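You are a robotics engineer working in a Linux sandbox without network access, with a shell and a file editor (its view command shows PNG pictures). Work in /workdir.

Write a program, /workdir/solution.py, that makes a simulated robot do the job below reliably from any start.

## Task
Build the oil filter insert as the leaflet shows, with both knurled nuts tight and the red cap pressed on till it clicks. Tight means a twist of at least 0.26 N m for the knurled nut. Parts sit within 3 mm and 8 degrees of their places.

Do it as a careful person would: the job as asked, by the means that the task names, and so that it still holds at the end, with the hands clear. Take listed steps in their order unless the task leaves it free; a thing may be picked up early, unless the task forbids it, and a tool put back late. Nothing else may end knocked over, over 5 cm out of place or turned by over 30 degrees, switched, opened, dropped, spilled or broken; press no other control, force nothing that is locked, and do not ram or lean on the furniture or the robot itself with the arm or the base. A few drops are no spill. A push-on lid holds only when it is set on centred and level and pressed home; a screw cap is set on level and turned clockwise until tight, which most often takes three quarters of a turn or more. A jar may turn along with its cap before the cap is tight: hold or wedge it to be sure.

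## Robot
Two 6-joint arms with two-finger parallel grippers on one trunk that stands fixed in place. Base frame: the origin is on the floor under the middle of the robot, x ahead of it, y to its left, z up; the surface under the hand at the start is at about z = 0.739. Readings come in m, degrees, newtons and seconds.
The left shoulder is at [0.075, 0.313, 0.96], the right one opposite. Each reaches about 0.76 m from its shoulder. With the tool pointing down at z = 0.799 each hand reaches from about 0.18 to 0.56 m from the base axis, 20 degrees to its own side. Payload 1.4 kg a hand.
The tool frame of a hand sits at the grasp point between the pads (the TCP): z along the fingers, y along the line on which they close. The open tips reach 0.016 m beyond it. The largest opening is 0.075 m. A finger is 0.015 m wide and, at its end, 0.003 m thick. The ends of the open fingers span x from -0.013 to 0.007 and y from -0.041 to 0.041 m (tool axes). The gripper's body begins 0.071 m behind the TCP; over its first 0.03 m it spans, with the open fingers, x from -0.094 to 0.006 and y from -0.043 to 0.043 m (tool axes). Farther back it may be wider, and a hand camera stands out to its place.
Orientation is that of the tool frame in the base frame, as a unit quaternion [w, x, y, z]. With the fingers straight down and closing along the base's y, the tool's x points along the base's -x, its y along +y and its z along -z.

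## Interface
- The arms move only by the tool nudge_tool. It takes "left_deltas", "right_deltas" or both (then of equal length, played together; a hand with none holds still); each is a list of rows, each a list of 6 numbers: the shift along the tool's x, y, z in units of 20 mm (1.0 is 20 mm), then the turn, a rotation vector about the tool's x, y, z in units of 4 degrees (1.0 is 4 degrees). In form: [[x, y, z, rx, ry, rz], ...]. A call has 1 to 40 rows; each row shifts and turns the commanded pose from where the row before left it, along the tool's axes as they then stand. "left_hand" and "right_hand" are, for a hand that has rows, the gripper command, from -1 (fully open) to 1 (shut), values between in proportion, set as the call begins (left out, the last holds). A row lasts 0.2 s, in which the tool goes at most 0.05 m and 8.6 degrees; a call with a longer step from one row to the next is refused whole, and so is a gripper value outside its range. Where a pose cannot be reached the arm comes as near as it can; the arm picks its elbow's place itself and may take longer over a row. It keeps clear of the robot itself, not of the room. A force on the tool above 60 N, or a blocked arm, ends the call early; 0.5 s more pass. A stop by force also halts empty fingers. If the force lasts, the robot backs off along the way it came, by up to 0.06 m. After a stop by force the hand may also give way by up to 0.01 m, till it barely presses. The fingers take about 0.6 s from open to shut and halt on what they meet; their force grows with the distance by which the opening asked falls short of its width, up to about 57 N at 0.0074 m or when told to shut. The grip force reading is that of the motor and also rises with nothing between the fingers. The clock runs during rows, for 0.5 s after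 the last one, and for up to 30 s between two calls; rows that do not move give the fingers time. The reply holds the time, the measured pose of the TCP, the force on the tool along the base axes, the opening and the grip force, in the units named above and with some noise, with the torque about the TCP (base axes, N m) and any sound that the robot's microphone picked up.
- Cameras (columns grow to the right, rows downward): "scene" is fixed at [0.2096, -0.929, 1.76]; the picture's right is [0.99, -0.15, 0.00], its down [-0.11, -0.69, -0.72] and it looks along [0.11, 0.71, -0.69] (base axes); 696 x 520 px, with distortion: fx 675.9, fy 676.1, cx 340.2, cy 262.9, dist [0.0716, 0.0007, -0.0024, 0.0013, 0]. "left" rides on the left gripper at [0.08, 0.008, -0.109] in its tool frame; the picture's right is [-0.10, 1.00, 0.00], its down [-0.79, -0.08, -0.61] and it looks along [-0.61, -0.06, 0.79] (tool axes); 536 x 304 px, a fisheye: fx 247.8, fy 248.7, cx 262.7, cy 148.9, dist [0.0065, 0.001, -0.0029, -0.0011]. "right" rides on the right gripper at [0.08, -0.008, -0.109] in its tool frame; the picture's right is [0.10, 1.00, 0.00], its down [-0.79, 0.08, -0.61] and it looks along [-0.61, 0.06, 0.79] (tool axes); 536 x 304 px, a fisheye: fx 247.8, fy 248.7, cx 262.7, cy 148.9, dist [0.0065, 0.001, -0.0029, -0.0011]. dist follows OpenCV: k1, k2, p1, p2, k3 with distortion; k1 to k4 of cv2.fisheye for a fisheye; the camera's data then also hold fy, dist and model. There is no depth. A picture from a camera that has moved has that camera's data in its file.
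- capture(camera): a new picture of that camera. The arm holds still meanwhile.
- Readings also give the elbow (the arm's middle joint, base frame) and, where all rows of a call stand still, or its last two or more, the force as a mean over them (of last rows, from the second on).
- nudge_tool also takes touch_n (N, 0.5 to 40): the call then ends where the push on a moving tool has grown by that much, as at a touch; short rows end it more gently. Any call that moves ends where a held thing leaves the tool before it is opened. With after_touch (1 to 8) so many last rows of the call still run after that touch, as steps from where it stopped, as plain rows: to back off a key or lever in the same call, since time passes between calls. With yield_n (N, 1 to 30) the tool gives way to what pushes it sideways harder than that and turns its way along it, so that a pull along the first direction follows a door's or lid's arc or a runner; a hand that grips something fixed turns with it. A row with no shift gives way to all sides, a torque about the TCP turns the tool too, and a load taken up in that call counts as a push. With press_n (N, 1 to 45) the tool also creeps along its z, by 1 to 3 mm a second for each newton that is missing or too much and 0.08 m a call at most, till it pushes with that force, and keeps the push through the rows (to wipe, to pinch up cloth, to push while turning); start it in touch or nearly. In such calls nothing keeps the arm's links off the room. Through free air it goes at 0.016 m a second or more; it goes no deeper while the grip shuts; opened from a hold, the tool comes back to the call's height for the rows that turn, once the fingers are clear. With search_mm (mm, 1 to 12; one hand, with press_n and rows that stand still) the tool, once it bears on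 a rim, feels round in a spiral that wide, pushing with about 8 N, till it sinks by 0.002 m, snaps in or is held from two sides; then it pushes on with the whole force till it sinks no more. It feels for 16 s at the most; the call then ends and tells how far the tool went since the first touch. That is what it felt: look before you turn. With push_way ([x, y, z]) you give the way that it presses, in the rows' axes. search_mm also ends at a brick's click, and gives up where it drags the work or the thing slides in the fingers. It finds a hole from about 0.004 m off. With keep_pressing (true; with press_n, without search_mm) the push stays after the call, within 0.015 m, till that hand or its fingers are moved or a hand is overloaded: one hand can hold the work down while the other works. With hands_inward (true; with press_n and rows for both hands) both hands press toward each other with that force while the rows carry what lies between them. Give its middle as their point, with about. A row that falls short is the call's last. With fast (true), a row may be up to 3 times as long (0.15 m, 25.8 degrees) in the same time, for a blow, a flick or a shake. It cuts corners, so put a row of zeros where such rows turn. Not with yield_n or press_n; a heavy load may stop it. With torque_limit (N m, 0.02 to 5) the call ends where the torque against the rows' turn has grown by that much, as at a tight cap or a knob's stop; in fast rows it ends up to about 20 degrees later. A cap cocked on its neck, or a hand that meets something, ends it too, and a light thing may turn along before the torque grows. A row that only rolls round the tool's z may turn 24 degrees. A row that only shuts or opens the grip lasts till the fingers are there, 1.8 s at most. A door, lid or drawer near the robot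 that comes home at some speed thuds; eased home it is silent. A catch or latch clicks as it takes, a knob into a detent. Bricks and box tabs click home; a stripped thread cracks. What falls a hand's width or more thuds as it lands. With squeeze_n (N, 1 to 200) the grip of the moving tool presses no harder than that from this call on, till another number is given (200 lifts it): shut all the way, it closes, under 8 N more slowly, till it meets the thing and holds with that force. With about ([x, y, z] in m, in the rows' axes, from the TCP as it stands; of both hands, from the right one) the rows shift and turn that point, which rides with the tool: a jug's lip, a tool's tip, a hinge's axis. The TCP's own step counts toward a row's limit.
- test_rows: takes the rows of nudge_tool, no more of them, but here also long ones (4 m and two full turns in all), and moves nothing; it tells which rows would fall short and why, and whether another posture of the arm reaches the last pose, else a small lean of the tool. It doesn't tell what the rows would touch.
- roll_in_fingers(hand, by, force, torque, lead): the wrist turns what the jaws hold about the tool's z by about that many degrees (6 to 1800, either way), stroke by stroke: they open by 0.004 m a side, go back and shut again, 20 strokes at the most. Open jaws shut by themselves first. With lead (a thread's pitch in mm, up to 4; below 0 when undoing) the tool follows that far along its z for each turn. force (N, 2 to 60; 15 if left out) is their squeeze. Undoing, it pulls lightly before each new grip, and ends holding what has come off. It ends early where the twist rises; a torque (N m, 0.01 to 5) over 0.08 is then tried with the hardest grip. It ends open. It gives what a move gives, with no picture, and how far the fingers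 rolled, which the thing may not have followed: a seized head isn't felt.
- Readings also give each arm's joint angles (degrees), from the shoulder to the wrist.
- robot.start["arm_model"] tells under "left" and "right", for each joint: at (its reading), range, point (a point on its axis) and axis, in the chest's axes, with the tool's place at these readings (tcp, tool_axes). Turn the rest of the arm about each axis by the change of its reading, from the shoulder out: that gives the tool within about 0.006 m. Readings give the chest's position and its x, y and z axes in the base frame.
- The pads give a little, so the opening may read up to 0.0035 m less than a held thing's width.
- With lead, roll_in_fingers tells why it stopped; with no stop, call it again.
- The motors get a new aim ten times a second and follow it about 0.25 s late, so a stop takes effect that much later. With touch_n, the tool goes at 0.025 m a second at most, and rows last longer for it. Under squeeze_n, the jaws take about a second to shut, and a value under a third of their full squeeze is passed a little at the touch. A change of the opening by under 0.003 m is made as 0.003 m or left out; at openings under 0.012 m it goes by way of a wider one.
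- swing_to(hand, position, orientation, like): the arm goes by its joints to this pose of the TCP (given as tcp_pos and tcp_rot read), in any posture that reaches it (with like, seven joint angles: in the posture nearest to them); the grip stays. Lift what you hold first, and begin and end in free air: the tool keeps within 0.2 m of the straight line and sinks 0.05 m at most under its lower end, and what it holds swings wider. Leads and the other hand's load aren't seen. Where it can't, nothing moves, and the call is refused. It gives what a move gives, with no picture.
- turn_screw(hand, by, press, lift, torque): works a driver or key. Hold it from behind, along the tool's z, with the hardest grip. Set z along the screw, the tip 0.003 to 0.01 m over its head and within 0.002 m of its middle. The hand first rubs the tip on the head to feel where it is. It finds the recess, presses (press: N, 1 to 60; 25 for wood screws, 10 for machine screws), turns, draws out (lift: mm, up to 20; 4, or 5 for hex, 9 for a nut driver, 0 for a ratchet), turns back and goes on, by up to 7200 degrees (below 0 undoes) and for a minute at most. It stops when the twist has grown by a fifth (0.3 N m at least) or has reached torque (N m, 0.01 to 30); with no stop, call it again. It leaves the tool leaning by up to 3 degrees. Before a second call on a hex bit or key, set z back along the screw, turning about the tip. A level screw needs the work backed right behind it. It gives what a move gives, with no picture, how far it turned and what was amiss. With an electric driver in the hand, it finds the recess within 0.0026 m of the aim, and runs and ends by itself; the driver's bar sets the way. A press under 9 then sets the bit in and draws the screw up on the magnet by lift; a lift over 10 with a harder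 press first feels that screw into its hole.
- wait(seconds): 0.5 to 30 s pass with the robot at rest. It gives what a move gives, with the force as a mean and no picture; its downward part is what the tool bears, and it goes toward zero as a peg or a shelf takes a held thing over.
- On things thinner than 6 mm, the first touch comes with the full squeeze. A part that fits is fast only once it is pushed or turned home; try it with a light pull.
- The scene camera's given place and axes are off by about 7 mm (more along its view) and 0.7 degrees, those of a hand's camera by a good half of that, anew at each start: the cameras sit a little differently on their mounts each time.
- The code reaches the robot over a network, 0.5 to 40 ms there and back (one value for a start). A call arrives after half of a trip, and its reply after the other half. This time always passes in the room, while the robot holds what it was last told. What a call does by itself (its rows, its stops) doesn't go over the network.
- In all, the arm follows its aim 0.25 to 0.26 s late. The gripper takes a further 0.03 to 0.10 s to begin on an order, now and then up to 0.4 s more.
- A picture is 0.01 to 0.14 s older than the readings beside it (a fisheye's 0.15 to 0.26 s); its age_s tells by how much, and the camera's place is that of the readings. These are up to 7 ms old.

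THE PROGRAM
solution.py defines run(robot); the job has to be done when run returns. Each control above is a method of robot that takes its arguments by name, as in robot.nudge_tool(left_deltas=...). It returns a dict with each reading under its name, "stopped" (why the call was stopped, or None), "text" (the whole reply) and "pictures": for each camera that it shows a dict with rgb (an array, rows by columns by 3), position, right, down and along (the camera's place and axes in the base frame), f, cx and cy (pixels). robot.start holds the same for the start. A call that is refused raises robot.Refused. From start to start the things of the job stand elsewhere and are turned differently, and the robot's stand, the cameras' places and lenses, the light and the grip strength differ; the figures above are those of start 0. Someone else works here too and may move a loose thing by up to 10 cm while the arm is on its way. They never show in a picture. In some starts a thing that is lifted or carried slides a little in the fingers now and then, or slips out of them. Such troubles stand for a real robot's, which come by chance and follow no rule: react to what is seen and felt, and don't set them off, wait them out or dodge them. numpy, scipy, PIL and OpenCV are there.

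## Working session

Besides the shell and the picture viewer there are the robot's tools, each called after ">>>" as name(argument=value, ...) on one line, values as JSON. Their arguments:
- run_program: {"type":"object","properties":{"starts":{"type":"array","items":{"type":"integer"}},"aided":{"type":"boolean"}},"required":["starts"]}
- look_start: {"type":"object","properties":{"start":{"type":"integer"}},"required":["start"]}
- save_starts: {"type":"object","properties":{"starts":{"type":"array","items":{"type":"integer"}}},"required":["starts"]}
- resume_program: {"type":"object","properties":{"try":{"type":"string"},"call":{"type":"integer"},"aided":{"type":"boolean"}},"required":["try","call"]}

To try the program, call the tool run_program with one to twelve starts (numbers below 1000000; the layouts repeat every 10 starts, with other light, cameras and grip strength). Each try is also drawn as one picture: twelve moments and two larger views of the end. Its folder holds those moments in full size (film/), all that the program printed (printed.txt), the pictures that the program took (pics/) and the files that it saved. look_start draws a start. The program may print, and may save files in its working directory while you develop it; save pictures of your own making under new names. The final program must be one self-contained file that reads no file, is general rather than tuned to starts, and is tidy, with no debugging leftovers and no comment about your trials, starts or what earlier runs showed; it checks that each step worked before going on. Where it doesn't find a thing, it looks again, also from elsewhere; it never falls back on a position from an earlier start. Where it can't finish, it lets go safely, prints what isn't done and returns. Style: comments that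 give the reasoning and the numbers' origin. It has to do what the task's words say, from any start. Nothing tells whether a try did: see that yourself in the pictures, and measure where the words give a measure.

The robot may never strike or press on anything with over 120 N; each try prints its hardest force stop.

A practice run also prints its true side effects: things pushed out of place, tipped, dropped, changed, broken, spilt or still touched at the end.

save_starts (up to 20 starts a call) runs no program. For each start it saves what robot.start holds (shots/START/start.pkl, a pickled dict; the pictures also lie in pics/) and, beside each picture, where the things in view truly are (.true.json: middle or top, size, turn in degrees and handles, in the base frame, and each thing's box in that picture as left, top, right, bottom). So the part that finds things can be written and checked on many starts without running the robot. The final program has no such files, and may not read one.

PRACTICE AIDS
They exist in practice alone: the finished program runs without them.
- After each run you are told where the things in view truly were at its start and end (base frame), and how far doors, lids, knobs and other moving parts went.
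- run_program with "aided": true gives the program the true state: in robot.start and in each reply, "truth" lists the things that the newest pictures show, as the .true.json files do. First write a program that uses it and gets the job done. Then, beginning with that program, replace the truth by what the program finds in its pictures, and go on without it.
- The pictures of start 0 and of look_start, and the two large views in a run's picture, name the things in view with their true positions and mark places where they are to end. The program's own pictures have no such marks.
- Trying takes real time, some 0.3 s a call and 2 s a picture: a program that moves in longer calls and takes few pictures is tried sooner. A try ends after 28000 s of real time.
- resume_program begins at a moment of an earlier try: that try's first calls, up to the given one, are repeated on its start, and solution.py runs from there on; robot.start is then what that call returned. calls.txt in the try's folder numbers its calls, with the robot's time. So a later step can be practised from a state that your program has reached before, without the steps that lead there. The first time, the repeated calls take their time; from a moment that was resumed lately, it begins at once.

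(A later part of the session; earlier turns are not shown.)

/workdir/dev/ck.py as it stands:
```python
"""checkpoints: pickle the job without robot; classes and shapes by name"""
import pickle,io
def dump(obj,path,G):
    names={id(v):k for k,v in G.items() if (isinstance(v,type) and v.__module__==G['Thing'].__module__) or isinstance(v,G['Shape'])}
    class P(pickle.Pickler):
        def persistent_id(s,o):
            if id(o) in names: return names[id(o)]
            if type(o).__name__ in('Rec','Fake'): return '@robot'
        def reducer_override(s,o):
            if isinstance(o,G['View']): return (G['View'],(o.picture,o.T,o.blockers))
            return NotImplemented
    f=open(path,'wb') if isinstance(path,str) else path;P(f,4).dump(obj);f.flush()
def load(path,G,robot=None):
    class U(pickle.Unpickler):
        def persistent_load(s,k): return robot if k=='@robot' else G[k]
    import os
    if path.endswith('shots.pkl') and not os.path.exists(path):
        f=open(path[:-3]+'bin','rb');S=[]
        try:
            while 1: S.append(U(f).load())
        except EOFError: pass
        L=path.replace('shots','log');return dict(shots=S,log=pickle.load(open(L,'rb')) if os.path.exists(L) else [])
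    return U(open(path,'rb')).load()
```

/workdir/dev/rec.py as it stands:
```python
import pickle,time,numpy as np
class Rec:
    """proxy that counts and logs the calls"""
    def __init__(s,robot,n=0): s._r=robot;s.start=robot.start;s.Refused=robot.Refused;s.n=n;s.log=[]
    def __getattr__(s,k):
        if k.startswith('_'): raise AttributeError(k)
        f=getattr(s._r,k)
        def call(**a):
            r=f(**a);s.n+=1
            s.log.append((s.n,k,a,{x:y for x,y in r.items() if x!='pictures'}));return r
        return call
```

```bash
cd /workdir; cat src/h_a_search.py src/h_bench.py
```

```text
# ---------------------------------------------------------------- parts that have fallen

def contrasts(view, blur):
    """Two complex numbers for each pixel: its edge, with twice the normal's angle, and the way in
    which the colour gets cooler. Steel is cooler than wood; brass, bronze and red are warmer."""
    gx, gy = view.slopes()
    slope = gx + 1j * gy
    edge, cooler = (slope * slope).mean(2), slope[..., 2] - slope[..., 0]
    both = np.dstack([edge / (abs(edge) + 0.1 ** 2), cooler / np.hypot(abs(cooler), 0.12)])
    inside = view.framed(np.dstack(np.meshgrid(*map(np.arange, view.size))), 4)[..., None]
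    return cv2.GaussianBlur(both.view(np.float32) * inside * view.novel[..., None], (0, 0), blur) * inside


def rim_contrast(view, shape, middles, axes, blur):
    """How well each point of a shape's rim shows, for many middles and axes. Pixels are complex here."""
    z, radius, angle, warmth = np.float32(shape.rim.T)
    marks = middles[:, None] + axes[:, None] * [[-0.5], [0], [0.5]] * shape.height
    marks, t = np.complex64(view.pixels(marks) @ [1, 1j]), 2 * z / float(shape.height) - 1
    way = unit(marks[:, 2:] - marks[:, :1])
    far = np.float32(norm(middles - view.eye, axis=1, keepdims=True))
    roundness = np.float32(abs(((middles - view.eye) * axes).sum(1, keepdims=True))) / far + 1e-3
    uv = marks @ np.array([t * (t - 1) / 2, 1 - t * t, t * (t + 1) / 2])
    uv += way * float(view.focus[0]) / far * radius * (1j * np.cos(angle) + roundness * np.sin(angle))
    undo = np.conj(way * (1j * roundness * np.cos(angle) + np.sin(angle)))
    undo /= abs(undo) + 1e-12
    found = sample(contrasts(view, blur), np.stack([uv.real, uv.imag], -1)).view(np.complex64)
    warmth = warmth * ((warmth > 0) | (axes[:, 2:] < 0.9))  # upright steel mirrors the wood
    return ((found[..., 0] * undo + warmth * found[..., 1]) * undo).real


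class Search:
    """Seeks a part that rests in any way between the corners low and high: on the bench, on one of
    the posts, with an end on each, or propped up. Random guesses are scored, and the best are varied."""
    CELL = 5 * MM

    def __init__(self, views, low, high, posts, fences, columns):
        axes = [np.arange(a, b, self.CELL) for a, b in zip(low, high)]
        self.views, self.low, self.size, self.spots = views, np.array(low), list(map(len, axes)), grid(*axes, [-0.1])
        over = lambda posts: post_gaps(self.spots[:, None], np.zeros(1), posts)
        # Nothing stays on top of a narrow post, so that is put out of sight.
        tops = np.where(posts[:, 4] + posts[:, 5] > 15 * MM, posts[:, 6], 1.0)
        self.ground, self.fenced = ((over(posts) < 3 * MM) * tops).max(1), over(fences).min(1) < -5 * MM
        self.spots[:, 2] = self.ground + 12 * MM
        self.seen = np.array([v.sees(self.spots, columns) & (norm(self.spots - v.eye, axis=1) < 0.5) for v in views])
        # Guesses go where all views show some contrast.
        busy = [sample(cv2.GaussianBlur(norm(contrasts(v, 0.5), axis=2), (0, 0), 6), v.pixels(self.spots))
                for v in views]
        count = self.seen.sum(0)
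        self.odds = np.exp(2 * (self.seen * np.log(np.add(busy, 0.01))).sum(0) / np.maximum(count, 1))
        self.odds = self.odds * (count > 1) * ~self.fenced + 1e-9

    def cell(self, P):
        steps = np.round((P[..., :2] - self.low) / self.CELL).astype(np.int32)
        return np.ravel_multi_index(np.moveaxis(steps, -1, 0), self.size, "clip")

    def laid(self, shape, rest, guesses):
        """Poses for rows of x, y, yaw, and the rise and tilt by which a prop changes the rest. A part
        lies on the highest line that joins a point of the ground before its middle with one behind."""
        spans = np.linspace(0.04, 0.44, 5) * max(shape.height, 2 * shape.radius)
        reach = turn(2, guesses[:, 2])[:, :2, 0] * spans[:, None, None]
        before, behind = (zip(spans, self.ground[self.cell(guesses[:, :2] + side * reach)]) for side in (1, -1))
        level, slope = np.full((2, len(guesses)), -1.0)
        for (a, front), (b, back) in itertools.product(before, behind):
            middle = (front * b + back * a) / (a + b)
            level, slope = np.maximum(level, middle), np.where(middle > level, (front - back) / (a + b), slope)
        # One that stands on a small foot, or is propped up, goes by the ground under its middle alone.
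        alone = (rest[2, 2] > 0.99 and shape.height > shape.radius) | (guesses[:, 3] != 0) & (abs(slope) > 0.8)
        level, slope = np.where(alone, self.ground[self.cell(guesses)], level), slope * ~alone
        R = turn(2, guesses[:, 2]) @ turn(1, guesses[:, 4] - np.arctan(slope))
        return pose(np.c_[guesses[:, :2], level + guesses[:, 3] + (abs(slope) > 0.8)], R) @ rest

    def scores(self, shape, poses, blur):
        """Of two opposite points of the rim the fainter counts, so that a lone edge gains nothing."""
        cells = self.cell(apply(poses, np.outer(shape.rim[:, 0], EZ)))
        middles, total = point(poses, shape.height / 2 * EZ), np.zeros(cells.shape, np.float32)
        possible = (middles[:, 2] > 4 * MM) & (middles[:, 2] < 0.2) & ~self.fenced[self.cell(middles)]
        for view, seen in zip(self.views, self.seen):
            some = seen[cells].any(1) & possible
            total[some] += seen[cells[some]] * rim_contrast(view, shape, middles[some], poses[some, :3, 2], blur)
        total /= self.seen.sum(0)[cells] + 1
        return np.minimum(total[:, ::2], total[:, 1::2]).mean(1)

    def poses(self, shape, rest, propped, rng):
        """The likeliest poses for one way of resting."""
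        count = int(np.clip(2 * len(self.spots), 8000, 45000))
        spots = self.spots[rng.choice(len(self.spots), count, p=self.odds / self.odds.sum()), :2]
        props = rng.normal(0, [7 * MM, 20 * DEG], (count, 2)) * propped
        guesses = np.c_[spots, rng.uniform(0, 2 * np.pi, count), props]
        steps = MM * np.array([1, 1, 2 / shape.height, propped, 2 * propped / max(shape.height, 2 * shape.radius)])
        for blur, keep, brood, apart in ((2.5, 600, 20, 6), (1.5, 150, 40, 6), (0.8, 60, 40, 6), (0.5, 10, 1, 20)):
            poses = self.laid(shape, rest, guesses)
            order = np.argsort(-self.scores(shape, poses, blur))
            # Only the best of like guesses goes on, or one find would crowd out all others.
            _, firsts = np.unique(np.round(guesses[order, :3] / [apart * MM, apart * MM, 2]), axis=0, return_index=True)
            best = np.repeat(order[np.sort(firsts)[:keep]], brood)
            noise = rng.normal(size=(len(best), 6)) * blur * (np.arange(len(best)) % brood > 0)[:, None]
            guesses = guesses[best] + noise[:, :5] * steps
            guesses[:, :2] += poses[best, :2, 2] * noise[:, 5:] * shape.height / 25
        return poses[best]


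# ---------------------------------------------------------------- the bench as the robot knows it

WORK_AREA = ((-0.25, -0.47), (0.29, 0.495))  # the part of the bench that belongs to this job
SEEN = 0.5  # a thing that is there shows 0.65 to 0.9 of its outline, and chance edges up to 0.4
TINTED = 0.45  # about halfway from grey to the hue of a part that has one
NEAR = [1.2 * MM, 1.2 * MM, 0.5 * MM]  # how far a thing may seem to be off when it is seen anew from near by


def level_shifts(most):
    side = np.arange(-most, most + 1e-6, 0.5 * MM)
    return grid(side, side, [0.0])


def clearest(views, outline_of, thing):
    """The four views that show the most of a thing from the nearest."""
    return sorted(views, key=lambda view: -len(outline_of(view, thing.T)) / norm(view.eye - thing.middle) ** 2)[:4]


class Bench:
    """Both arms, what they have found on the bench, and the ways of looking at it."""
    FIRST_GUESS = np.array([0.53, 0.03, 0.737])  # the middle of the bench's work area, in the robot's frame
    # Until the bench has been looked over, the hands stay short of its back and above all of it:
    # the tallest part in its rack is 0.167 high.
    UNSEEN = np.vstack([post((0, 0), 2.0, 0.2), post((0.6, 0), 0, 0.5, (0.5, 2))])

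    def __init__(self, robot):
        self.rng = np.random.default_rng(0)
        self.arms = [Arm(robot, name, self.FIRST_GUESS) for name in ("left", "right")]
        self.fixed = [Thing(BASE, np.eye(4)), Thing(BASE_FOOT, np.eye(4))]
        self.fixed += [Thing(ROD, upright([*place, DISC_TOP])) for place in ROD_PLACES]
        # A seat on the base or a slot in a rack is filled when it is among the things.
        self.seats = [Thing(shape, upright([*place, foot * MM]), depth * MM, mouth * MM)
                      for shape, places, foot, depth, mouth in STEPS for place in places]
        self.things, self.slots, self.views = list(self.fixed), [], []
        self.fences = self.UNSEEN

    def other(self, arm):
        return self.arms[arm is self.arms[0]]

    def posts(self, arm, without=()):
        stand = arm.model.stand
        # The robot's own platform is 0.24 x 0.84 m and ends 0.067 m under the shoulders.
        platform = post(point(stand, [-0.02, -0.3 * arm.side, 0]), 20 * MM, stand[2, 3] - 0.05,
                        (0.12, 0.42), yaw_of(stand))
        shoulder = post(stand[:3, 3], SHOULDER + LINK_RADIUS, stand[2, 3] + LINK_RADIUS)
        # The shaft stands loose in its bush and leaps if it is brushed, so it is given a wider berth.
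        berth = np.array([0, 0, 0, 0, 0, 3, 3]) * MM
        things = [t.shape.posts(t.T) + berth * (t.shape is SHAFT) for t in self.standing(without)]
        return np.vstack([platform, shoulder, self.fences, *things])

    def standing(self, without=()):
        return [t for t in self.things if t not in without and all(t is not arm.held for arm in self.arms)]

    def space(self, arm, without=()):
        return Space(arm, self.posts(arm, without), self.other(arm))

    def go(self, arm, goal, opening=None):
        """Takes the arm to a posture. The fingers change to opening at whichever end has room."""
        space = self.space(arm)
        early = opening if opening and space.clearance(arm.q, opening) > 10 * MM else None
        corners = space.route(goal, early or arm.width, self.rng)
        if corners is None:
            raise Trouble(f"the {arm.name} arm finds no clear way")
        arm.follow(corners, opening=early)
        if opening != early:
            arm.rest(3, opening=opening)

    def outlooks(self, arm, low, high, count=4000):
        """Postures with the tool between the corners low and high, turned in many ways."""
        place = self.rng.uniform(low, high, (count, 3))
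        away = place - arm.model.stand[:3, 3]
        swing, lean, roll = self.rng.uniform([-60, 0, -50], [60, 65, 50], (count, 3)).T * DEG
        R = attitude(np.arctan2(away[:, 1], away[:, 0]) + swing, lean) @ turn(2, roll)
        q, room = arm.model.joints(pose(place, R))
        return q[room > 4 * DEG]

    def roomy(self, arm, q):
        return q[self.space(arm).clearance(q, OPEN) > 20 * MM]

    def in_sight(self, arm, q, points, border=12):
        """Which points the hand's camera would have in its picture at each posture, and from how far."""
        lens = View(arm.first_picture, np.eye(4), hand_blockers(arm.width, arm.model.mount))
        seen = apply(inv(arm.model.camera(q)), points)
        sight = lens.framed(lens.pixels(seen), border)
        sight[sight] = lens.sees(seen[sight])
        return sight, norm(seen, axis=-1)

    def columns(self, without=()):
        """All that can hide something from a camera."""
        held = [Thing(arm.held.shape, arm.carried) for arm in self.arms if arm.held and arm.held not in without]
        return np.vstack([t.shape.columns(shifted(t.T, -2 * MM * EZ), MM) for t in self.standing(without) + held])

    def sight_base(self, arm, view):
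        """Improves the arm's model, and with it the view's pose, where the view shows the base."""
        prior, columns = arm.model.base_belief(arm.q), self.columns()
        doubt = np.sqrt(np.diag(np.linalg.inv(prior)))[:3].max()
        start = coarse_base(view, min(3 * doubt + 6 * MM, 0.18)) if doubt > 2 * MM else np.eye(4)
        fit = Fit([view], lambda v, T: BASE.outline(v, T, carry_columns(T, columns)), np.eye(4), prior, start,
                  (7, 5, 3, 2, 1.5, 1.5) if doubt > 2 * MM else (3, 2, 1.5, 1.5))
        if fit.count < 60 or fit.support < 0.6:
            return False
        arm.model.add_base(arm.q, view.T, fit)
        view.T = arm.model.camera(arm.q)
        return True

    def sight_fingers(self, arm, views):
        """The fingers in the hand's own pictures tell how its camera sits."""
        own = [View(view.picture, arm.model.mount) for view in views]
        outline = lambda view, T: carried(T, finger_outline(arm.width))
        side = np.arange(-12, 13) * MM
        start, _ = best_pose(own[:3], outline, np.eye(4), pose(grid(side, side, side[::2])))
        fit = Fit(own, outline, np.eye(4), belief(6 * MM, 0.6 * DEG), start)
        if fit.support < 0.5:
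            raise Trouble(f"the {arm.name} camera does not show the fingers")
        arm.model.add_fingers(arm.model.mount, fit)

    def calibrate(self, arm, wanted=9):
        """Looks at the base from the postures that tell the most about the arm."""
        views = []
        for _ in range(3 * wanted):
            # Until the base has been seen, its place is in doubt by a hand's width.
            rim = ring(80 * MM, 8, DISC_TOP) * (1 if views else [1.6, 2, 1])
            q = self.outlooks(arm, [-0.3, -0.35, 0.23], [0.06, 0.35, 0.36], 20000)
            eye = arm.model.camera(q)[:, :3, 3] - DISC_TOP * EZ
            q = q[(norm(eye, axis=1) < 0.43) & (eye[:, 2] > 0.58 * norm(eye, axis=1))]
            q = self.roomy(arm, q[np.argsort(-self.in_sight(arm, q, rim)[0].sum(1))[:80]])
            q = q[:50 if views else 1]
            gain = [arm.model.news(posture) - stride(posture, arm.q) for posture in q]
            self.go(arm, q[np.argmax(gain)])
            view = arm.look()
            if self.sight_base(arm, view):
                views.append((arm.q, view))
            if len(views) == wanted:
                break
        else:
            raise Trouble(f"the {arm.name} camera does not find the base")
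        self.sight_fingers(arm, [view for _, view in views])
        for q, view in views:
            view.T = arm.model.camera(q)
            self.views.append(view)

    def survey(self, arm, spots, times=2, most=8):
        """Takes pictures until each of the spots has been seen that many times from near by."""
        seen = np.zeros(len(spots))
        for view in self.views:
            seen += view.sees(spots, self.columns()) & (norm(spots - view.eye, axis=1) < 0.45)
        low, high = spots[:, 1].min() - 0.1, spots[:, 1].max() + 0.1
        q = self.roomy(arm, self.outlooks(arm, [-0.32, low, 0.23], [0.08, high, 0.34]))
        sight, far = self.in_sight(arm, q, spots)
        sight &= (far < 0.45) & (arm.model.camera(q)[:, 2:3, 3] - spots[:, 2] > 0.55 * far)
< truncated lines 254-263 >
....append(view)
            seen += sight[best] & view.sees(spots, self.columns())
            sight[norm(eyes - eyes[best], axis=1) < 60 * MM] = False

    def locate(self, thing, views, shifts, spread):
        """Fits a thing that is where it was noted, or at one of the shifts, give or take spread."""
        shape, columns = thing.shape, self.columns([thing])
        outline = lambda view, T: shape.outline(view, T, columns)
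        views = clearest(views, outline, thing)
        starts = best_pose(views, outline, thing.T, shifted(thing.T, shifts))[0], thing.T
        prior = belief(spread, [2e-3, 2e-3, 5 * DEG if shape.period or abs(thing.T[2, 2]) < 0.9 else 1e-4])
        there, here = (Fit(views, outline, start, prior, windows=(3, 2, 1.5, 1.5)) for start in starts)
        return here if here.support > there.support + 0.03 else there

    def lacking(self, shape):
        return KIT[shape] - sum(thing.shape is shape for thing in self.things)

    def find(self, shape, zone=WORK_AREA):
        """Adds to the things those lacking of this shape that stand upright in the zone."""
        columns = self.columns()
        face = shape.edges[abs(shape.edges[:, 2] - shape.face) < MM]
        yaws = np.arange(0, shape.period + 1e-6, 2 * MM / norm(face[:, :2], axis=1).max())
        on_bench = belief([3 * MM, 3 * MM, 0.3 * MM], [1e-4, 1e-4, 3 * DEG if shape.period else 1e-4])
        chart, fits = Chart(self.views, *zone, shape.face, columns), []
        spots, hue = shape.paint or (face[:, :3], np.zeros(3))
        score = lambda T: chart.edges_met(carried(T, face)) + chart.painted(apply(T, spots), hue)
        for T in chart.peaks(score, yaws, KIT[shape] + 5, max(shape.radius / 2, 8 * MM)):
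            near = [view for view in self.views if norm(view.eye - T[:3, 3]) < 0.5]
            fit = Fit(near, lambda v, T: shape.outline(v, T, columns), T, on_bench, windows=(3, 2, 1.5))
            if fit.support > SEEN and shape.tint(near, fit.T, columns) > TINTED:
                fits.append(fit)
        for fit in sorted(fits, key=lambda fit: -fit.support):
            if self.lacking(shape) > 0 and self.elbow_room(Thing(shape, fit.T)) > -6 * MM:
                note('found ' + shape.name[:4], np.r_[fit.T[:3, 3], 0, 0, 0], int(fit.support * 100))
                self.things.append(Thing(shape, fit.T))

    def guesses(self, shape, views, low, high, earlier=()):
        """Where the edges that no known thing accounts for suggest a part of this shape: pairs of
        a support and a thing, the likeliest first."""
        for view in views:
            edges = np.vstack([t.shape.outline(view, t.T, self.columns([t])) for t in self.standing()])
            dashes = view.pixels(edges[:, None, :3] + edges[:, None, 3:6] * [[-2.5 * MM], [2.5 * MM]])
            view.novel = cv2.polylines(np.ones(view.size[::-1], np.uint8), np.int32(dashes.round()), False, 0, 2)
        posts = np.vstack([t.shape.posts(t.T) for t in self.standing()])
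        search = Search(views, low, high, posts, self.fences, self.columns())
        weighed = [self.weigh(Thing(shape, T), views, propped) for rest in shape.rests for propped in (0, 1)
                   for T in search.poses(shape, rest, propped, self.rng)]
        weighed += [self.weigh(guess, views, 1) for guess in earlier]
        return [guess[1:] for guess in sorted(weighed, key=lambda guess: -guess[0])]

    def weigh(self, guess, views, propped):
        """Fits a guess to the views. Returns how far it stands out from chance, its support and the thing."""
        shape, columns = guess.shape, self.columns()

        def outline(view, T):
            edges = shape.outline(view, T, columns)
            return edges[sample(view.novel, view.pixels(edges[:, :3])) > 0]

        views, T = clearest(views, outline, guess), guess.T
        prior = belief(2 * MM, [(2 + 6 * propped) * DEG] * 2 + [2 * DEG if shape.period else 1e-4], T[:3, :3])
        # The rim, by which it was guessed, tells little about a slide along the axis or a spin round it.
        slides, spins = np.outer(np.arange(-8, 8.1, 0.5) * MM, EZ), turn(2, np.arange(0, shape.period + 1e-6, DEG))
        changes = np.vstack([pose(slides), pose(R=spins)])
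        for windows in ((6, 3), (3, 2)):
            T = Fit(views, outline, best_pose(views, outline, T, T @ changes)[0], prior, windows=windows).T
        # Each view is a pixel or so off in its own way.
        fits = [Fit([view], outline, T, 16 * prior, windows=(2, 1.5)) for view in views]
        count = sum(fit.count for fit in fits) + 5
        support = sum(fit.support * fit.count for fit in fits) / count * (shape.tint(views, T, columns) > TINTED)
        # Chance edges support a third of an outline, and more where a prop leaves the pose freer.
        return (support - 0.33 - 0.1 * propped) * np.sqrt(count), support, Thing(shape, T)

    def seek(self, shape):
        """Examines the three spots where a fallen part most likely is; tells if it was found."""
        tried = []
        for _, guess in self.guesses(shape, self.views, *WORK_AREA):
            if len(tried) < 3 and all(norm(guess.middle - middle) > 30 * MM for middle in tried):
                if self.examine(guess):
                    return True
                tried.append(guess.middle)
        return False

    def examine(self, guess):
        """Looks closely for a part about where it is guessed to be, and adds it to the things if it is there."""
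        self.things = self.standing([guess]) + [guess]
        views, reach = self.close_views(guess), guess.shape.height / 4 + 15 * MM
        self.things.remove(guess)
        support, thing = self.guesses(guess.shape, views, *guess.middle[:2] + [[-reach], [reach]], [guess])[0]
        note('sought ' + thing.shape.name[:4], np.r_[thing.middle, 0, 0, 0], round(lean_of(thing.T) / DEG), int(support * 100), '')
        if support > SEEN:
            self.things.append(Thing(thing.shape, thing.T, self.depth_of(thing)))
        return support > SEEN

    def depth_of(self, thing):
        """How far a thing has to rise to be clear of those among which it has fallen."""
        rises = np.arange(0, 0.16, 0.01)
        return rises[np.argmax([self.elbow_room(Thing(thing.shape, shifted(thing.T, (rise + FREE) * EZ))) > 5 * MM
                                for rise in rises])]

    def close_views(self, thing, count=3):
        """Pictures of a thing from near by and from several sides."""
        arm, columns = self.arms[int(thing.middle[1] < 0)], self.columns([thing])
        self.stand_aside(self.other(arm))
        marks = apply(thing.T, np.outer([0, 0.5, 1], thing.shape.height * EZ))
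        low = [*thing.middle[:2] - [0.22, 0.15], marks[:, 2].max() + 0.07]
        q = self.outlooks(arm, low, np.add(low, [0.3, 0.3, 0.12]), 20000)
        sight, far = self.in_sight(arm, q, marks, 30)
        eyes, views = arm.model.camera(q)[:, :3, 3], []
        free = [~pierces(0 * eyes + mark, eyes - mark, columns).any(1) for mark in marks]
        merit = (sight & np.transpose(free)).sum(1) - 10 * far.mean(1)
        best = np.argsort(-merit)[:600]
        q, eyes, merit = q[best], eyes[best], merit[best] - 10 * (self.space(arm).clearance(q[best], OPEN) < 20 * MM)
        for _ in range(count):
            self.go(arm, q[merit.argmax()])
            views.append(arm.look())
            self.sight_base(arm, views[-1])
            merit = merit - 1.5 * np.exp(-(norm(eyes - views[-1].eye, axis=1) / 0.1) ** 2)
        return views

    def elbow_room(self, thing):
        """The least gap between a thing and all others."""
        posts = np.vstack([self.fences] + [t.shape.posts(t.T) for t in self.standing([thing])])
        balls = thing.shape.balls
        return post_gaps(apply(thing.T[None], balls[:, :3]), balls[:, 3], posts).min()

    def check_seats(self, step):
        """Notes which seats are filled, up to those of the step's shape. What is under a part that
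        is there cannot have left; a part that sits too high counts as a loose one."""
        noted, there = self.things, []
        self.things = self.fixed + [seat for seat in self.seats if seat in noted or seat.shape is step]
        for seat in self.things[:len(self.fixed) - 1:-1]:
            if any(norm((other.place - seat.place)[:2]) < other.shape.radius for other in there):
                there.append(seat)
                continue
            fit = self.locate(seat, self.views, np.outer(np.arange(-10 * MM, seat.depth + 3 * MM, MM), EZ), MM)
            note('seat ' + seat.shape.name[:4], offset(fit.T, seat.T), int(fit.support * 100))
            # The edges of its neighbours can pass for a part, so one that was not put there has to show more.
            shows, high = fit.support > SEEN + 0.1 * (seat not in noted), fit.T[2, 3] - seat.place[2]
            if shows and seat.shape is CAP:
                self.raise_top(high)
            if shows and fit.T[2, 3] - seat.place[2] < 4 * MM:
                there.append(seat)
                continue
            self.things.remove(seat)
            if shows:
                self.things.append(Thing(seat.shape, fit.T, seat.depth - high))

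    def raise_top(self, rise):
        """The seats of gear and cap ride on the shaft, which may leap and stick in the plate."""
        for seat in self.seats[-2:]:
            seat.T = shifted(seat.T, rise * EZ)

    def sight_square(self, view):
        """Sees how the loose shaft is turned, and whether it sticks 9 mm high, for the gear's seat."""
        plate, gear = (next(seat for seat in self.seats if seat.shape is shape) for shape in (PLATE, GEAR))
        hub = point(self.locate(plate, [view], level_shifts(3 * MM), NEAR).T, PLATE.height * EZ)
        held = self.columns(self.standing())

        def outline(view, T):
            edges, pin = carried(T, SQUARE), np.r_[point(T, 15 * MM * EZ), EZ, 9.5 * MM, 2.5 * MM]
            facing = ((view.eye - edges[:, :3]) * edges[:, 6:9]).sum(1) > 0
            return edges[facing & view.sees(edges[:, :3], np.vstack([held, pin]))]

        prior = belief([0.4 * MM, 0.4 * MM, 0.2 * MM], [1e-4, 1e-4, 3 * DEG])
        starts = [upright(hub + rise * MM * EZ, yaw_of(gear.T) + yaw * DEG)
                  for rise, yaw in grid([0.5, 9.5], np.arange(-42, 43, 6))]
        fit = max((Fit([view], outline, T, prior, windows=(2, 1.5)) for T in starts), key=lambda fit: fit.support)
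        note('square', offset(fit.T, gear.T), round(offset(fit.T, gear.T)[5] / DEG), int(fit.support * 100))
        self.raise_top(fit.T[2, 3] - gear.place[2])
        gear.T = fit.T

    def check_slots(self):
        self.slots = [Thing(shape, rack.T @ pose(np.array(place) * MM), depth * MM)
                      for rack in self.things for shape, place, depth in STOWAGE.get(rack.shape, ())]
        likely = [slot for slot in self.slots if self.lacking(slot.shape) > 0]
        self.things += likely
        for slot in likely:
            fit = self.locate(slot, self.views, level_shifts(2 * MM), MM)
            note('slot ' + slot.shape.name[:4], offset(fit.T, slot.T), int(fit.support * 100))
            if fit.support < SEEN:
                self.things.remove(slot)

    def find_leaflet(self):
        """The white leaflet is about 0.42 x 0.3 m and leans back; a flight of steps covers it."""
        foot, columns = line_edge(-0.21 * EY, 0.21 * EY, -EX), self.columns()
        chart = Chart(self.views, (0.04, -0.45), (0.3, 0.45), 0, columns)
        T = chart.peaks(lambda T: chart.edges_met(carried(T, foot)), np.arange(-25, 25, 0.4) * DEG, 1, 0.05)[0]
        shift, lean = grid(np.arange(150, 280) * MM, np.arange(15, 45, 0.5) * DEG).T
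        sides = []
        for out in (EY, -EY):
            edge = line_edge(0 * EZ, 0.12 * EZ, out, -1)
            outline = lambda view, T: carried(T, edge)[view.sees(apply(T, edge[:, :3]), columns)]
            sides.append(best_pose(self.views, outline, T @ pose(0.21 * out, turn(1, 30 * DEG)),
                                   T @ pose(np.outer(shift, out), turn(1, lean)))[0])
        sheet, half = np.mean(sides, 0), norm(offset(*sides)[:3]) / 2
        note('leaflet', offset(T, T), *lean_of(np.array(sides)) / DEG, half * 2e3)
        steps = [post(point(sheet, z * EZ) + 0.2 * T[:3, 0], 0, (z + 0.035) * sheet[2, 2], (0.2, half), yaw_of(T))
                 for z in np.arange(10) * 0.035]
        # Left and right of the work area lie the things of other jobs, the taller ones toward the back.
        (_, right), (_, left) = WORK_AREA
        self.fences = np.vstack(steps + [post((x, y), 0, top, (0.25, 0.3))
                                         for y in (right - 0.28, left + 0.31) for x, top in ((0, 0.04), (0.31, 0.15))])

    def take_stock(self, step):
        """Notes anew all that the views show: on the base, in the racks and loose on the bench."""
        self.check_seats(step)
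        if step is None:
            self.find_leaflet()
        self.find(RACK)
        self.find(HOLDER)
        self.check_slots()
        for shape in (PLATE, GEAR, BUSH, NUT, CAP):
            if self.lacking(shape) > 0:
                self.find(shape)

    def look_around(self, step=None):
        """Looks over the whole work area, and again from elsewhere while something is lacking."""
        for times in (2, 4):
            for arm in self.arms:
                self.stand_aside(self.other(arm))
                self.survey(arm, grid(np.arange(-0.24, 0.17, 0.04), np.arange(0, 0.5, 0.04) * arm.side, [0.015]), times)
            known = np.array([thing.place for thing in self.things])
            self.take_stock(step)
            # From afar, a small part that has tumbled onto another face can pass for upright.
            for thing in self.standing(self.seats) if step else ():
                if len(thing.shape.rests) > 2 and norm(known - thing.place, axis=1).min() > 4 * MM:
                    self.examine(thing)
            for shape in WEIGHTS:
                while self.lacking(shape) > 0 and self.seek(shape):
                    print(f"Found a stray {shape.name}.")
            if max(map(self.lacking, KIT)) <= 0:
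                break
        self.views = []

    def stand_aside(self, arm):
        place = arm.model.stand[:3, 3] * [1, 1, 0] + [0.27, 0.17 * arm.side, 0.3]
        goal = arm.model.joints(pose(place, attitude(30 * DEG * arm.side, 25 * DEG)))[0]
        if abs(goal - arm.q).max() > 3 * DEG:
            self.go(arm, goal)

    def get_ready(self):
        for arm in self.arms:
            place = arm.tool[:3, 3]
            arm.glide(pose([*place[:2], max(place[2], 0.26)], attitude(0, 12 * DEG)), 20 * MM, opening=OPEN)
        for arm in self.arms:
            self.stand_aside(arm)
        for arm in self.arms:
            self.calibrate(arm)
            if arm is self.arms[0]:
                other = self.other(arm)
                other.model.given_stand = pose(point(arm.model.stand, other.foot - arm.foot))
                other.model.solve()
            self.stand_aside(arm)
```

```bash
cd /workdir; cat dev/build.sh dev/strip.py dev/main_a.py; cat tmp/resume.txt; ls runs | tail -15; ls runs/087_start85 | head -50
```

```text
#!/bin/bash
# usage: build.sh [dev main]
cd /workdir; cat src/*.py > dev/lib.py; cp dev/lib.py solution.py
if [ -n "$1" ]; then cat dev/common.py dev/$1 >> solution.py; else python3 dev/strip.py; fi
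python3 -m py_compile solution.py && wc -l solution.py
python3 dev/undef.py
import re
s=open('/workdir/dev/lib.py').read()
s=re.sub(r'(?m)^ *(note\(|say\(|before = arm\.grip).*\n','',s).replace('based = self','self').replace(' and force > PRESS','')
open('/workdir/solution.py','w').write(s)
print('long lines',[i+1 for i,l in enumerate(s.split('\n')) if len(l)>120])
LIMIT=int(open('/workdir/tmp/limit.txt').read())
@hook(Job,'to_do')
def _(old,b):
    if b.arms[0].robot.n>LIMIT: say('LIMIT');print('call limit');raise KeyboardInterrupt
    return old(b)
059_start77/ck136
082_start77
083_start77
084_start77
085_start77
086_start77
087_start82
087_start83
087_start84
087_start85
087_start86
087_start87
087_start88
087_start89
087_start90
087_start91
calls.txt
ck1009.pkl
ck109.pkl
ck1097.pkl
ck1135.pkl
ck172.pkl
ck200.pkl
ck291.pkl
ck326.pkl
ck357.pkl
ck385.pkl
ck411.pkl
ck439.pkl
ck465.pkl
ck491.pkl
ck517.pkl
ck544.pkl
ck569.pkl
ck594.pkl
ck624.pkl
ck703.pkl
ck729.pkl
ck754.pkl
ck892.pkl
ck917.pkl
film
film.png
log.pkl
log.txt
pics
printed.txt
shots.bin
solution.py
st109.pkl
st1097.pkl
st1210.pkl
st162.pkl
st273.pkl
st703.pkl
tr1028.pkl
tr113.pkl
tr1158.pkl
tr1210.pkl
tr224.pkl
tr654.pkl
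```

```bash
cd /workdir; cat dev/common.py; tail -c 2500 runs/087_start85/log.txt; echo; tail -5 runs/087_start85/printed.txt; sed -n 1148,1165p runs/087_start85/calls.txt | cut -c1-200
```

```text
import sys,pickle,time,copy,traceback; sys.path.insert(0,'/workdir/dev')
import ck
from rec import Rec
np.set_printoptions(precision=1,suppress=True,linewidth=200)
SC=np.r_[[1e3]*3,[1/DEG]*3]
LOG=open('log.txt','w');SHOTS=open('shots.bin','wb');PRESS=0;JOB=[None]
def say(*a,end='\n'): print(*a,end=end,file=LOG,flush=True)
def note(tag,d,*more): say(' '+tag,','.join('%.1f'%x for x in (d*SC)[:3]),*more,end='')
def NUTYAW(arm): return ''
def hook(cls,name):
    def deco(f):
        old=getattr(cls,name);setattr(cls,name,lambda *a,**k:f(old,*a,**k))
    return deco
def checkpoint(b,name='ck'): ck.dump(b.__dict__,'%s%d.pkl'%(name,b.arms[0].robot.n),globals())
@hook(Arm,'look')
def _(old,a):
    v=old(a);b=JOB[0]
    ck.dump(dict(n=a.robot.n,arm=a.name,view=v,T0=v.T,tool=a.tool,width=a.width,things=[(t.shape,next((x.carried for x in b.arms if x.held is t),t.T)) for t in b.things],k=b.things.index(a.held) if a.held else None,truth=a.robot.log[-1][3].get('truth')),SHOTS,globals());return v
@hook(Job,'work_on')
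def _(old,b,seat): checkpoint(b);old(b,seat);say()
@hook(Job,'take_stock')
def _(old,b,step):
    checkpoint(b,'st');say(b.arms[0].robot.n,'stock',len(b.views),end='');old(b,step);say(' lacking',[s.name for s in KIT if b.lacking(s)])
@hook(Job,'free_hands')
def _(old,b): checkpoint(b,'tr');old(b)
@hook(Job,'__init__')
def _(old,b,robot):
    JOB[0]=b
    if robot.n:
        b.__dict__=ck.load(RESUME,globals(),robot);skip=['get_ready']+['look_around']*('/st' not in RESUME)
        b.__dict__.setdefault('tried',[])
        for a in b.arms: a.read(robot.start)
        for k in skip:
            def once(*a,k=k,old=getattr(Job,k)):
                setattr(Job,k,old)
                if k=='look_around' and '/tr' in RESUME: b.free_hands();b.look_around((b.to_do() or b.seats[-1:])[0].shape)
            setattr(Job,k,once)
    else: old(b,robot)
RESUME='/workdir/runs/'+open('/workdir/tmp/resume.txt').read().strip()+'.pkl'
real_run=run
def run(robot):
    robot=Rec(robot,int(RESUME.split('/')[-1][2:-4]) if robot.start.get('clock',9)>1 else 0)
    try: real_run(robot)
    except KeyboardInterrupt: pass
    finally: pickle.dump(robot.log,open('log.pkl','wb'))
 83 found nut -12.7,-212.2,0.0 79 found cap -164.2,146.6,-0.2 71 lacking []
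703 top p r 40/15  seen 0.3,1.4,-0.2 92 at -0.1,-0.4,-0.3 grip -0.2,0.1,0.4 92  grip -0.0,-0.0,0.0 91  grip 0.0,0.0,-0.0 92  hover 0.4,-0.1,38.5 end 0.3,0.4,0.4 seen -0.4,1.1,0.0 80
729 nut l 35/9  seen -0.0,-0.0,0.2 71 at 1.1,-1.5,0.8 grip -0.8,-0.5,0.2 74  grip -0.2,-0.1,0.5 79  hover -0.5,1.2,12.5 end 0.1,-0.1,0.8 askew 0.32 seen 0.5,-0.4,1.3 86
758 stroke left 50 38 -82
  turns 6.01 833 0.10  0.15  0.21  0.21  0.19  0.18  0.14  0.08 
  turns 6.04 846 0.24  0.23  0.29  0.29  0.25  0.24  0.18  0.18 
  turns 6.07 859 0.42  0.34  0.40  0.40  0.33  0.40  0.28  0.13 
  turns 6.09 872 0.31  0.40  0.35  0.27  0.34  0.28  0.29  0.21 
  turns 6.12 885 0.40  0.41  0.48 
892 nut r 30/9  seen 0.6,1.5,-0.3 74 at 0.2,0.2,-0.1 grip -0.0,0.1,0.6 70  grip -0.1,0.1,0.0 76  hover -0.5,-0.1,12.5 end 0.2,0.3,1.3 askew 0.32 seen 0.1,0.4,0.8 79
921 stroke right 45 97 -30
  turns 5.98 987 0.18  0.21  0.30  0.39  0.20 
  turns 6.01 997 0.21  0.03  0.19  0.18  0.27  0.33  0.46  0.50 
1009 gear r 35/8  seen -0.0,1.4,0.0 94 at -0.3,-0.5,-1.2 grip -0.2,0.2,-0.1 90  grip 0.1,0.0,-0.1 89  grip -0.1,-0.0,0.2 86  square -0.6,-0.0,0.6 41 60 TROUBLE 1028 the gear is held so that it cannot be set in
 grip 0.1,-0.0,-0.2 92  hover -0.5,0.1,3.2 end -0.9,-0.1,0.1 sought gear -174.9,29.0,6.4 0 79 1097 stock 16 seat gear 1.0,-0.3,-10.7 24 seat nut -0.4,0.0,1.2 81 seat nut -0.2,-0.4,0.5 85 seat top  -0.3,0.5,0.3 84 found cand -71.6,176.2,-1.1 98 found cand -130.8,-194.5,-0.2 94 found shaf -122.0,351.9,-0.0 97 found gear -176.0,30.5,0.9 85 found cap -164.3,146.8,-0.1 64 lacking []
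1097 gear r 35/8  seen 0.8,-1.1,-1.0 94 at -0.0,-0.0,-1.0 grip -0.3,0.1,0.8 89  grip 0.0,-0.0,-0.0 88  grip -0.3,-0.0,0.5 90  square -0.1,0.0,-0.0 -3 56 grip -0.2,0.0,0.2 89  square -1.0,0.6,0.0 16 56 grip 0.1,-0.1,-0.1 88  square 1.0,-0.6,-0.3 -12 62 hover -0.2,0.4,18.9 end 0.6,1.2,-0.5 seen -0.1,0.4,-0.4 86
1135 cap r 35/8  seen 0.1,-0.4,-0.0 93 at 0.6,1.6,1.8 grip -0.4,0.1,-0.0 84  grip -0.3,0.0,0.4 89  hover -0.5,0.2,12.4 end 1.1,0.7,0.8 22 -0.7,-0.1,-2.0 snap TROUBLE 1158 the right arm was stopped in row 6 (right hand): the force on the tool passed its limit at 80 N (the readings are from after the stop); the commanded pose is now the measured one
1210 stock 16 seat cap 1.6,1.0,-0.2 54 seat nut -0.4,-0.1,0.9 86 seat nut -0.2,0.1,0.7 84 found cand -130.3,-195.3,-0.5 97 found cand -71.4,176.7,-0.6 94 found shaf -121.8,351.8,0.6 98 lacking []

Found a stray bush.
Found a stray shaft.
Looking again, since the gear is held so that it cannot be set in.
Looking again, since the right arm was stopped in row 6 (right hand): the force on the tool passed its limit at 80 N (the readings are from after the stop); the commanded pose is now the measured one.
The oil filter insert is built.
1148 2455.1 s wait
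1149 2455.2 s capture
1150 2456.9 s nudge_tool
1151 2458.3 s nudge_tool
1152 2459.6 s nudge_tool
1153 2460.9 s nudge_tool
1154 2462.5 s nudge_tool
1155 2464.4 s nudge_tool
1156 2468.6 s nudge_tool
1157 2469.9 s nudge_tool
1158 2471.5 s nudge_tool
1159 2473.1 s nudge_tool
1160 2475.4 s nudge_tool
1161 2482.2 s nudge_tool
1162 2486.0 s nudge_tool
1163 2487.1 s wait
1164 2487.1 s capture
1165 2491.2 s nudge_tool
```

```bash
cd /workdir; for s in 82 83 84 86 87 88 89 90; do echo == $s; grep -a "red c\|cap" runs/087_start$s/log.txt | tail -2 | cut -c1-600; done
```

```text
== 82
475 stock 16 seat top  0.8,-0.9,-5.8 36 seat tube 0.2,-0.9,0.2 79 seat tube -0.1,-0.9,-0.5 87 seat cand -0.8,-0.6,0.8 78 seat cand -0.6,-0.2,1.0 82 seat cand -0.6,-0.4,0.7 81 seat cand -0.6,-1.0,-0.4 83 seat cand 0.2,-0.7,0.6 78 seat cand -0.2,0.3,0.2 80 seat cand 0.5,0.3,-0.3 81 seat cand 0.0,-0.3,-0.2 84 seat shaf -0.2,-1.3,-1.4 78 found cand -44.0,-197.0,-1.0 97 found cand -81.8,195.2,-1.5 96 found shaf -39.2,356.5,-0.7 98 found top  -43.9,-346.2,0.5 90 found gear -174.1,-139.9,-0.6 93 found nut -39.9,-107.9,0.4 85 found nut -199.9,-0.2,-0.6 84 found cap 24.2,150.1,0.2 81 lacking []
984 cap l 35/8  seen -0.2,0.5,-0.2 92 at -0.1,0.7,0.5 grip 2.0,-0.0,-3.3 61  grip 0.3,0.2,-0.3 50  hover 0.2,0.8,13.0 caught 2.9,-0.7,10.4 end -1.1,0.8,9.2 grip -0.4,-0.2,0.2 52  grip -0.1,-0.1,0.1 54  grip -2.4,-0.3,3.3 92  grip 0.4,0.1,-0.3 93  hover -0.5,0.5,14.6 end 0.4,-0.9,2.6 22 -1.1,0.1,-1.2 snap seen -0.9,0.8,-0.1 92
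== 83
472 stock 16 seat top  1.9,-1.0,-9.0 32 seat tube 0.3,-0.2,-0.3 87 seat tube -0.1,0.6,0.5 82 seat cand -0.0,0.3,0.4 82 seat cand -0.2,0.7,0.1 80 seat cand 0.3,-0.2,0.0 82 seat cand 0.6,0.3,0.0 83 seat cand 0.1,-0.7,0.4 80 seat cand 0.9,-0.2,-0.5 75 seat cand -0.3,-0.3,-0.4 81 seat cand -0.1,-0.1,0.3 77 seat shaf -0.6,-0.4,-1.5 70 found cand -49.3,217.8,-0.5 95 found cand 18.8,-178.7,-1.2 94 found shaf -71.8,384.6,0.5 97 found top  100.1,-341.2,-1.3 92 found gear -132.3,-232.5,-0.5 87 found nut -153.1,17.1,0.1 90 found nut -71.5,-388.1,-0.8 80 found cap -197.5,380.4,-0.0 70 lacking []
744 cap l 15/8  seen 0.9,1.8,0.1 86 at -0.3,0.1,0.3 grip -0.1,-0.3,-0.4 91  grip -0.1,-0.0,0.1 74  hover 1.2,0.8,14.8 caught 0.3,-0.2,4.3 end -0.8,-0.4,-0.2 askew 0.45 22 -0.4,-0.1,-1.5 snap seen -0.8,0.1,-0.4 91
== 84
474 stock 16 seat top  0.5,1.1,-7.7 34 seat tube -1.2,-0.9,1.0 83 seat tube 0.2,0.8,0.7 80 seat cand -0.9,-0.3,1.3 82 seat cand 0.3,0.5,0.3 83 seat cand -1.1,-0.6,1.1 86 seat cand 0.2,1.1,0.6 89 seat cand 0.3,-1.1,0.2 75 seat cand -0.5,0.1,0.1 81 seat cand 0.9,0.4,-0.5 82 seat cand -0.4,-0.5,0.6 82 seat shaf -1.0,-0.0,-0.1 70 found cand -147.9,199.6,-0.5 98 found cand 15.3,-186.3,-0.6 91 found shaf -77.2,370.6,0.2 98 found top  -12.6,-352.4,-0.1 89 found gear -165.5,-102.1,-0.7 89 found nut -209.9,84.7,-0.4 90 found nut -148.4,-356.8,-0.2 89 found cap -152.2,7.9,-0.5 75 lacking []
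749 cap l 25/8  seen 0.5,0.3,-0.1 92 at 0.1,0.5,-0.2 grip -0.5,-0.7,-0.3 78  grip -0.0,0.1,0.2 87  hover -0.4,0.4,11.8 end 1.2,-0.2,-0.1 22 -0.3,0.0,-1.0  seen -0.6,0.5,-0.2 88
== 86
481 stock 16 seat top  1.5,-1.6,-8.0 37 seat tube -0.0,-0.5,-0.4 73 seat tube 0.8,-1.0,-1.0 85 seat cand -0.3,-0.5,0.6 83 seat cand -0.6,-0.0,0.4 78 seat cand 0.0,0.3,0.1 84 seat cand -0.1,-0.7,-0.6 86 seat cand -0.3,-1.2,0.3 82 seat cand 0.4,0.1,-0.4 79 seat cand 0.5,0.3,0.0 83 seat cand 1.1,-1.4,-0.6 85 seat shaf 0.3,-0.2,-0.0 76 found cand -88.8,203.9,-0.3 99 found cand -111.1,-176.3,-0.6 94 found shaf -27.7,371.0,-0.0 98 found top  56.9,-335.4,-0.6 95 found gear -184.7,-34.4,-0.4 92 found nut -118.9,107.3,-0.1 89 found nut -4.2,-163.8,-0.0 89 found cap -115.4,356.6,-0.5 65 lacking []
829 cap l 40/8  seen 0.3,0.3,0.1 93 at 0.5,0.5,-0.2 grip -0.5,-0.4,-0.4 87  grip 0.0,-0.0,-0.1 95  hover 0.8,0.3,16.0 end 0.7,-0.9,3.0 22 0.5,0.1,-2.9 snap seen -1.0,1.0,-0.1 90
== 87
488 stock 16 seat top  -0.3,0.4,-5.6 37 seat tube -1.2,-0.5,0.8 83 seat tube 1.4,-0.4,-1.4 81 seat cand 0.3,0.2,-0.1 85 seat cand 0.2,0.3,-0.2 81 seat cand -0.1,-0.5,0.9 83 seat cand -0.2,-0.1,-0.7 85 seat cand -0.0,-0.5,-0.2 81 seat cand 0.9,-0.3,-0.8 81 seat cand 0.9,0.3,-0.1 82 seat cand 1.1,-0.1,-0.4 79 seat shaf -0.9,-0.4,-1.3 74 found cand -104.7,190.9,-1.2 95 found cand -19.3,-174.8,-0.7 90 found shaf 55.7,356.8,0.1 97 found top  -65.4,-352.4,0.4 89 found gear -211.2,-313.5,0.0 77 found nut -178.1,-183.3,0.1 86 found nut -111.6,-125.5,-0.3 86 found cap 71.6,160.5,-0.3 92 lacking []
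778 cap l 25/8  seen -0.7,-0.1,-0.1 94 at 0.3,-0.0,0.6 grip -0.2,-0.3,0.1 84  grip -0.3,-0.0,0.1 91  hover 0.1,0.4,11.4 end 0.2,0.3,0.4 22 -0.1,0.9,-1.7 snap seen -1.3,1.7,-0.1 95
== 88
490 stock 16 seat top  0.3,-0.3,1.5 33 seat tube -0.3,1.6,-1.6 77 seat tube -0.4,-1.1,-0.7 82 seat cand -2.0,0.1,1.2 79 seat cand -1.0,0.4,0.8 81 seat cand -0.4,-0.6,0.2 88 seat cand 0.3,-0.6,0.1 80 seat cand -0.0,-0.9,-0.3 81 seat cand 0.0,0.1,-0.1 79 seat cand -0.1,-0.1,-0.6 83 seat cand -1.5,-0.5,1.2 80 seat shaf -0.2,-0.3,-0.7 73 found cand -72.2,198.7,-1.5 97 found cand -54.7,-165.5,-1.3 95 found shaf 24.9,388.1,0.5 98 found top  37.6,-345.0,0.1 90 found gear -160.4,-227.7,-1.0 86 found nut -165.3,-18.3,-0.9 84 found nut 102.9,-190.0,-0.1 78 found cap -192.0,33.8,-0.4 78 lacking []
779 cap l 30/8  seen 1.1,-0.5,0.2 93 at 1.1,0.1,0.2 grip 0.0,-0.2,-0.2 83  grip 0.1,-0.1,-0.2 94  hover -1.1,-0.5,12.9 end 0.3,-0.1,0.9 22 -0.4,-0.2,-2.2 snap seen -1.5,0.2,-0.2 81
== 89
477 stock 16 seat top  0.6,-0.2,-7.0 32 seat tube 0.5,-0.1,-0.8 86 seat tube -0.4,-1.2,-0.4 84 seat cand -0.4,0.6,0.2 82 seat cand -0.9,0.6,0.8 83 seat cand -1.3,0.7,0.4 87 seat cand -0.8,0.0,-0.2 88 seat cand -0.0,0.2,-0.0 82 seat cand -1.0,-0.3,0.1 81 seat cand 0.0,1.3,-0.4 83 seat cand -0.5,0.6,0.4 81 seat shaf -0.6,-0.4,-0.4 79 found cand -10.1,203.5,-0.5 96 found cand -160.2,-146.1,-0.8 94 found shaf 0.6,391.6,0.1 98 found top  60.3,-306.4,-0.4 90 found gear -88.2,-325.6,-0.1 81 found nut -69.1,115.4,0.2 88 found nut -124.7,249.0,0.3 88 found cap -116.8,-9.1,-0.0 85 lacking []
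794 cap r 40/8  seen 0.1,0.4,0.0 93 at 1.3,0.7,0.7 grip -0.6,0.4,0.5 87  grip -0.1,-0.0,0.1 96  hover 0.4,0.2,15.8 end 0.4,0.3,0.3 22 0.0,0.7,-2.4 snap seen -1.2,0.3,-0.2 91
== 90
537 stock 16 seat top  0.3,-0.3,-6.7 33 seat tube 0.1,-0.7,0.4 77 seat tube 0.6,-1.1,-0.8 73 seat cand -0.2,0.2,-0.1 82 seat cand -0.0,0.2,0.5 77 seat cand -1.0,-0.2,0.2 79 seat cand 0.4,-0.8,-0.5 83 seat cand -0.7,-1.0,0.6 78 seat cand 0.3,0.5,0.0 78 seat cand -0.1,0.1,-0.6 77 seat cand 0.4,-0.0,0.3 78 seat shaf -1.3,-0.5,-0.6 75 found cand -79.9,-197.3,-0.5 98 found cand -18.6,212.3,-0.8 97 found shaf -129.8,364.8,0.3 98 found top  -19.6,-350.4,0.1 91 found gear -165.2,-26.6,-0.6 88 found nut 142.7,-204.9,-0.1 89 found nut -168.2,-115.5,-0.2 85 found cap -40.3,350.1,-0.1 75 lacking []
808 cap l 25/8  seen 0.7,0.7,0.0 93 at -0.2,-0.4,-0.3 grip -0.0,-0.3,0.4 74  grip -0.2,-0.1,0.2 94  hover 0.3,0.5,13.9 caught 0.5,-0.8,3.7 end -0.6,-0.1,1.1 askew 0.21 22 -0.8,-0.1,-1.0  36 -0.3,-0.0,-0.7  48 0.7,1.6,-4.7 snap seen -0.9,0.9,-0.1 88
```

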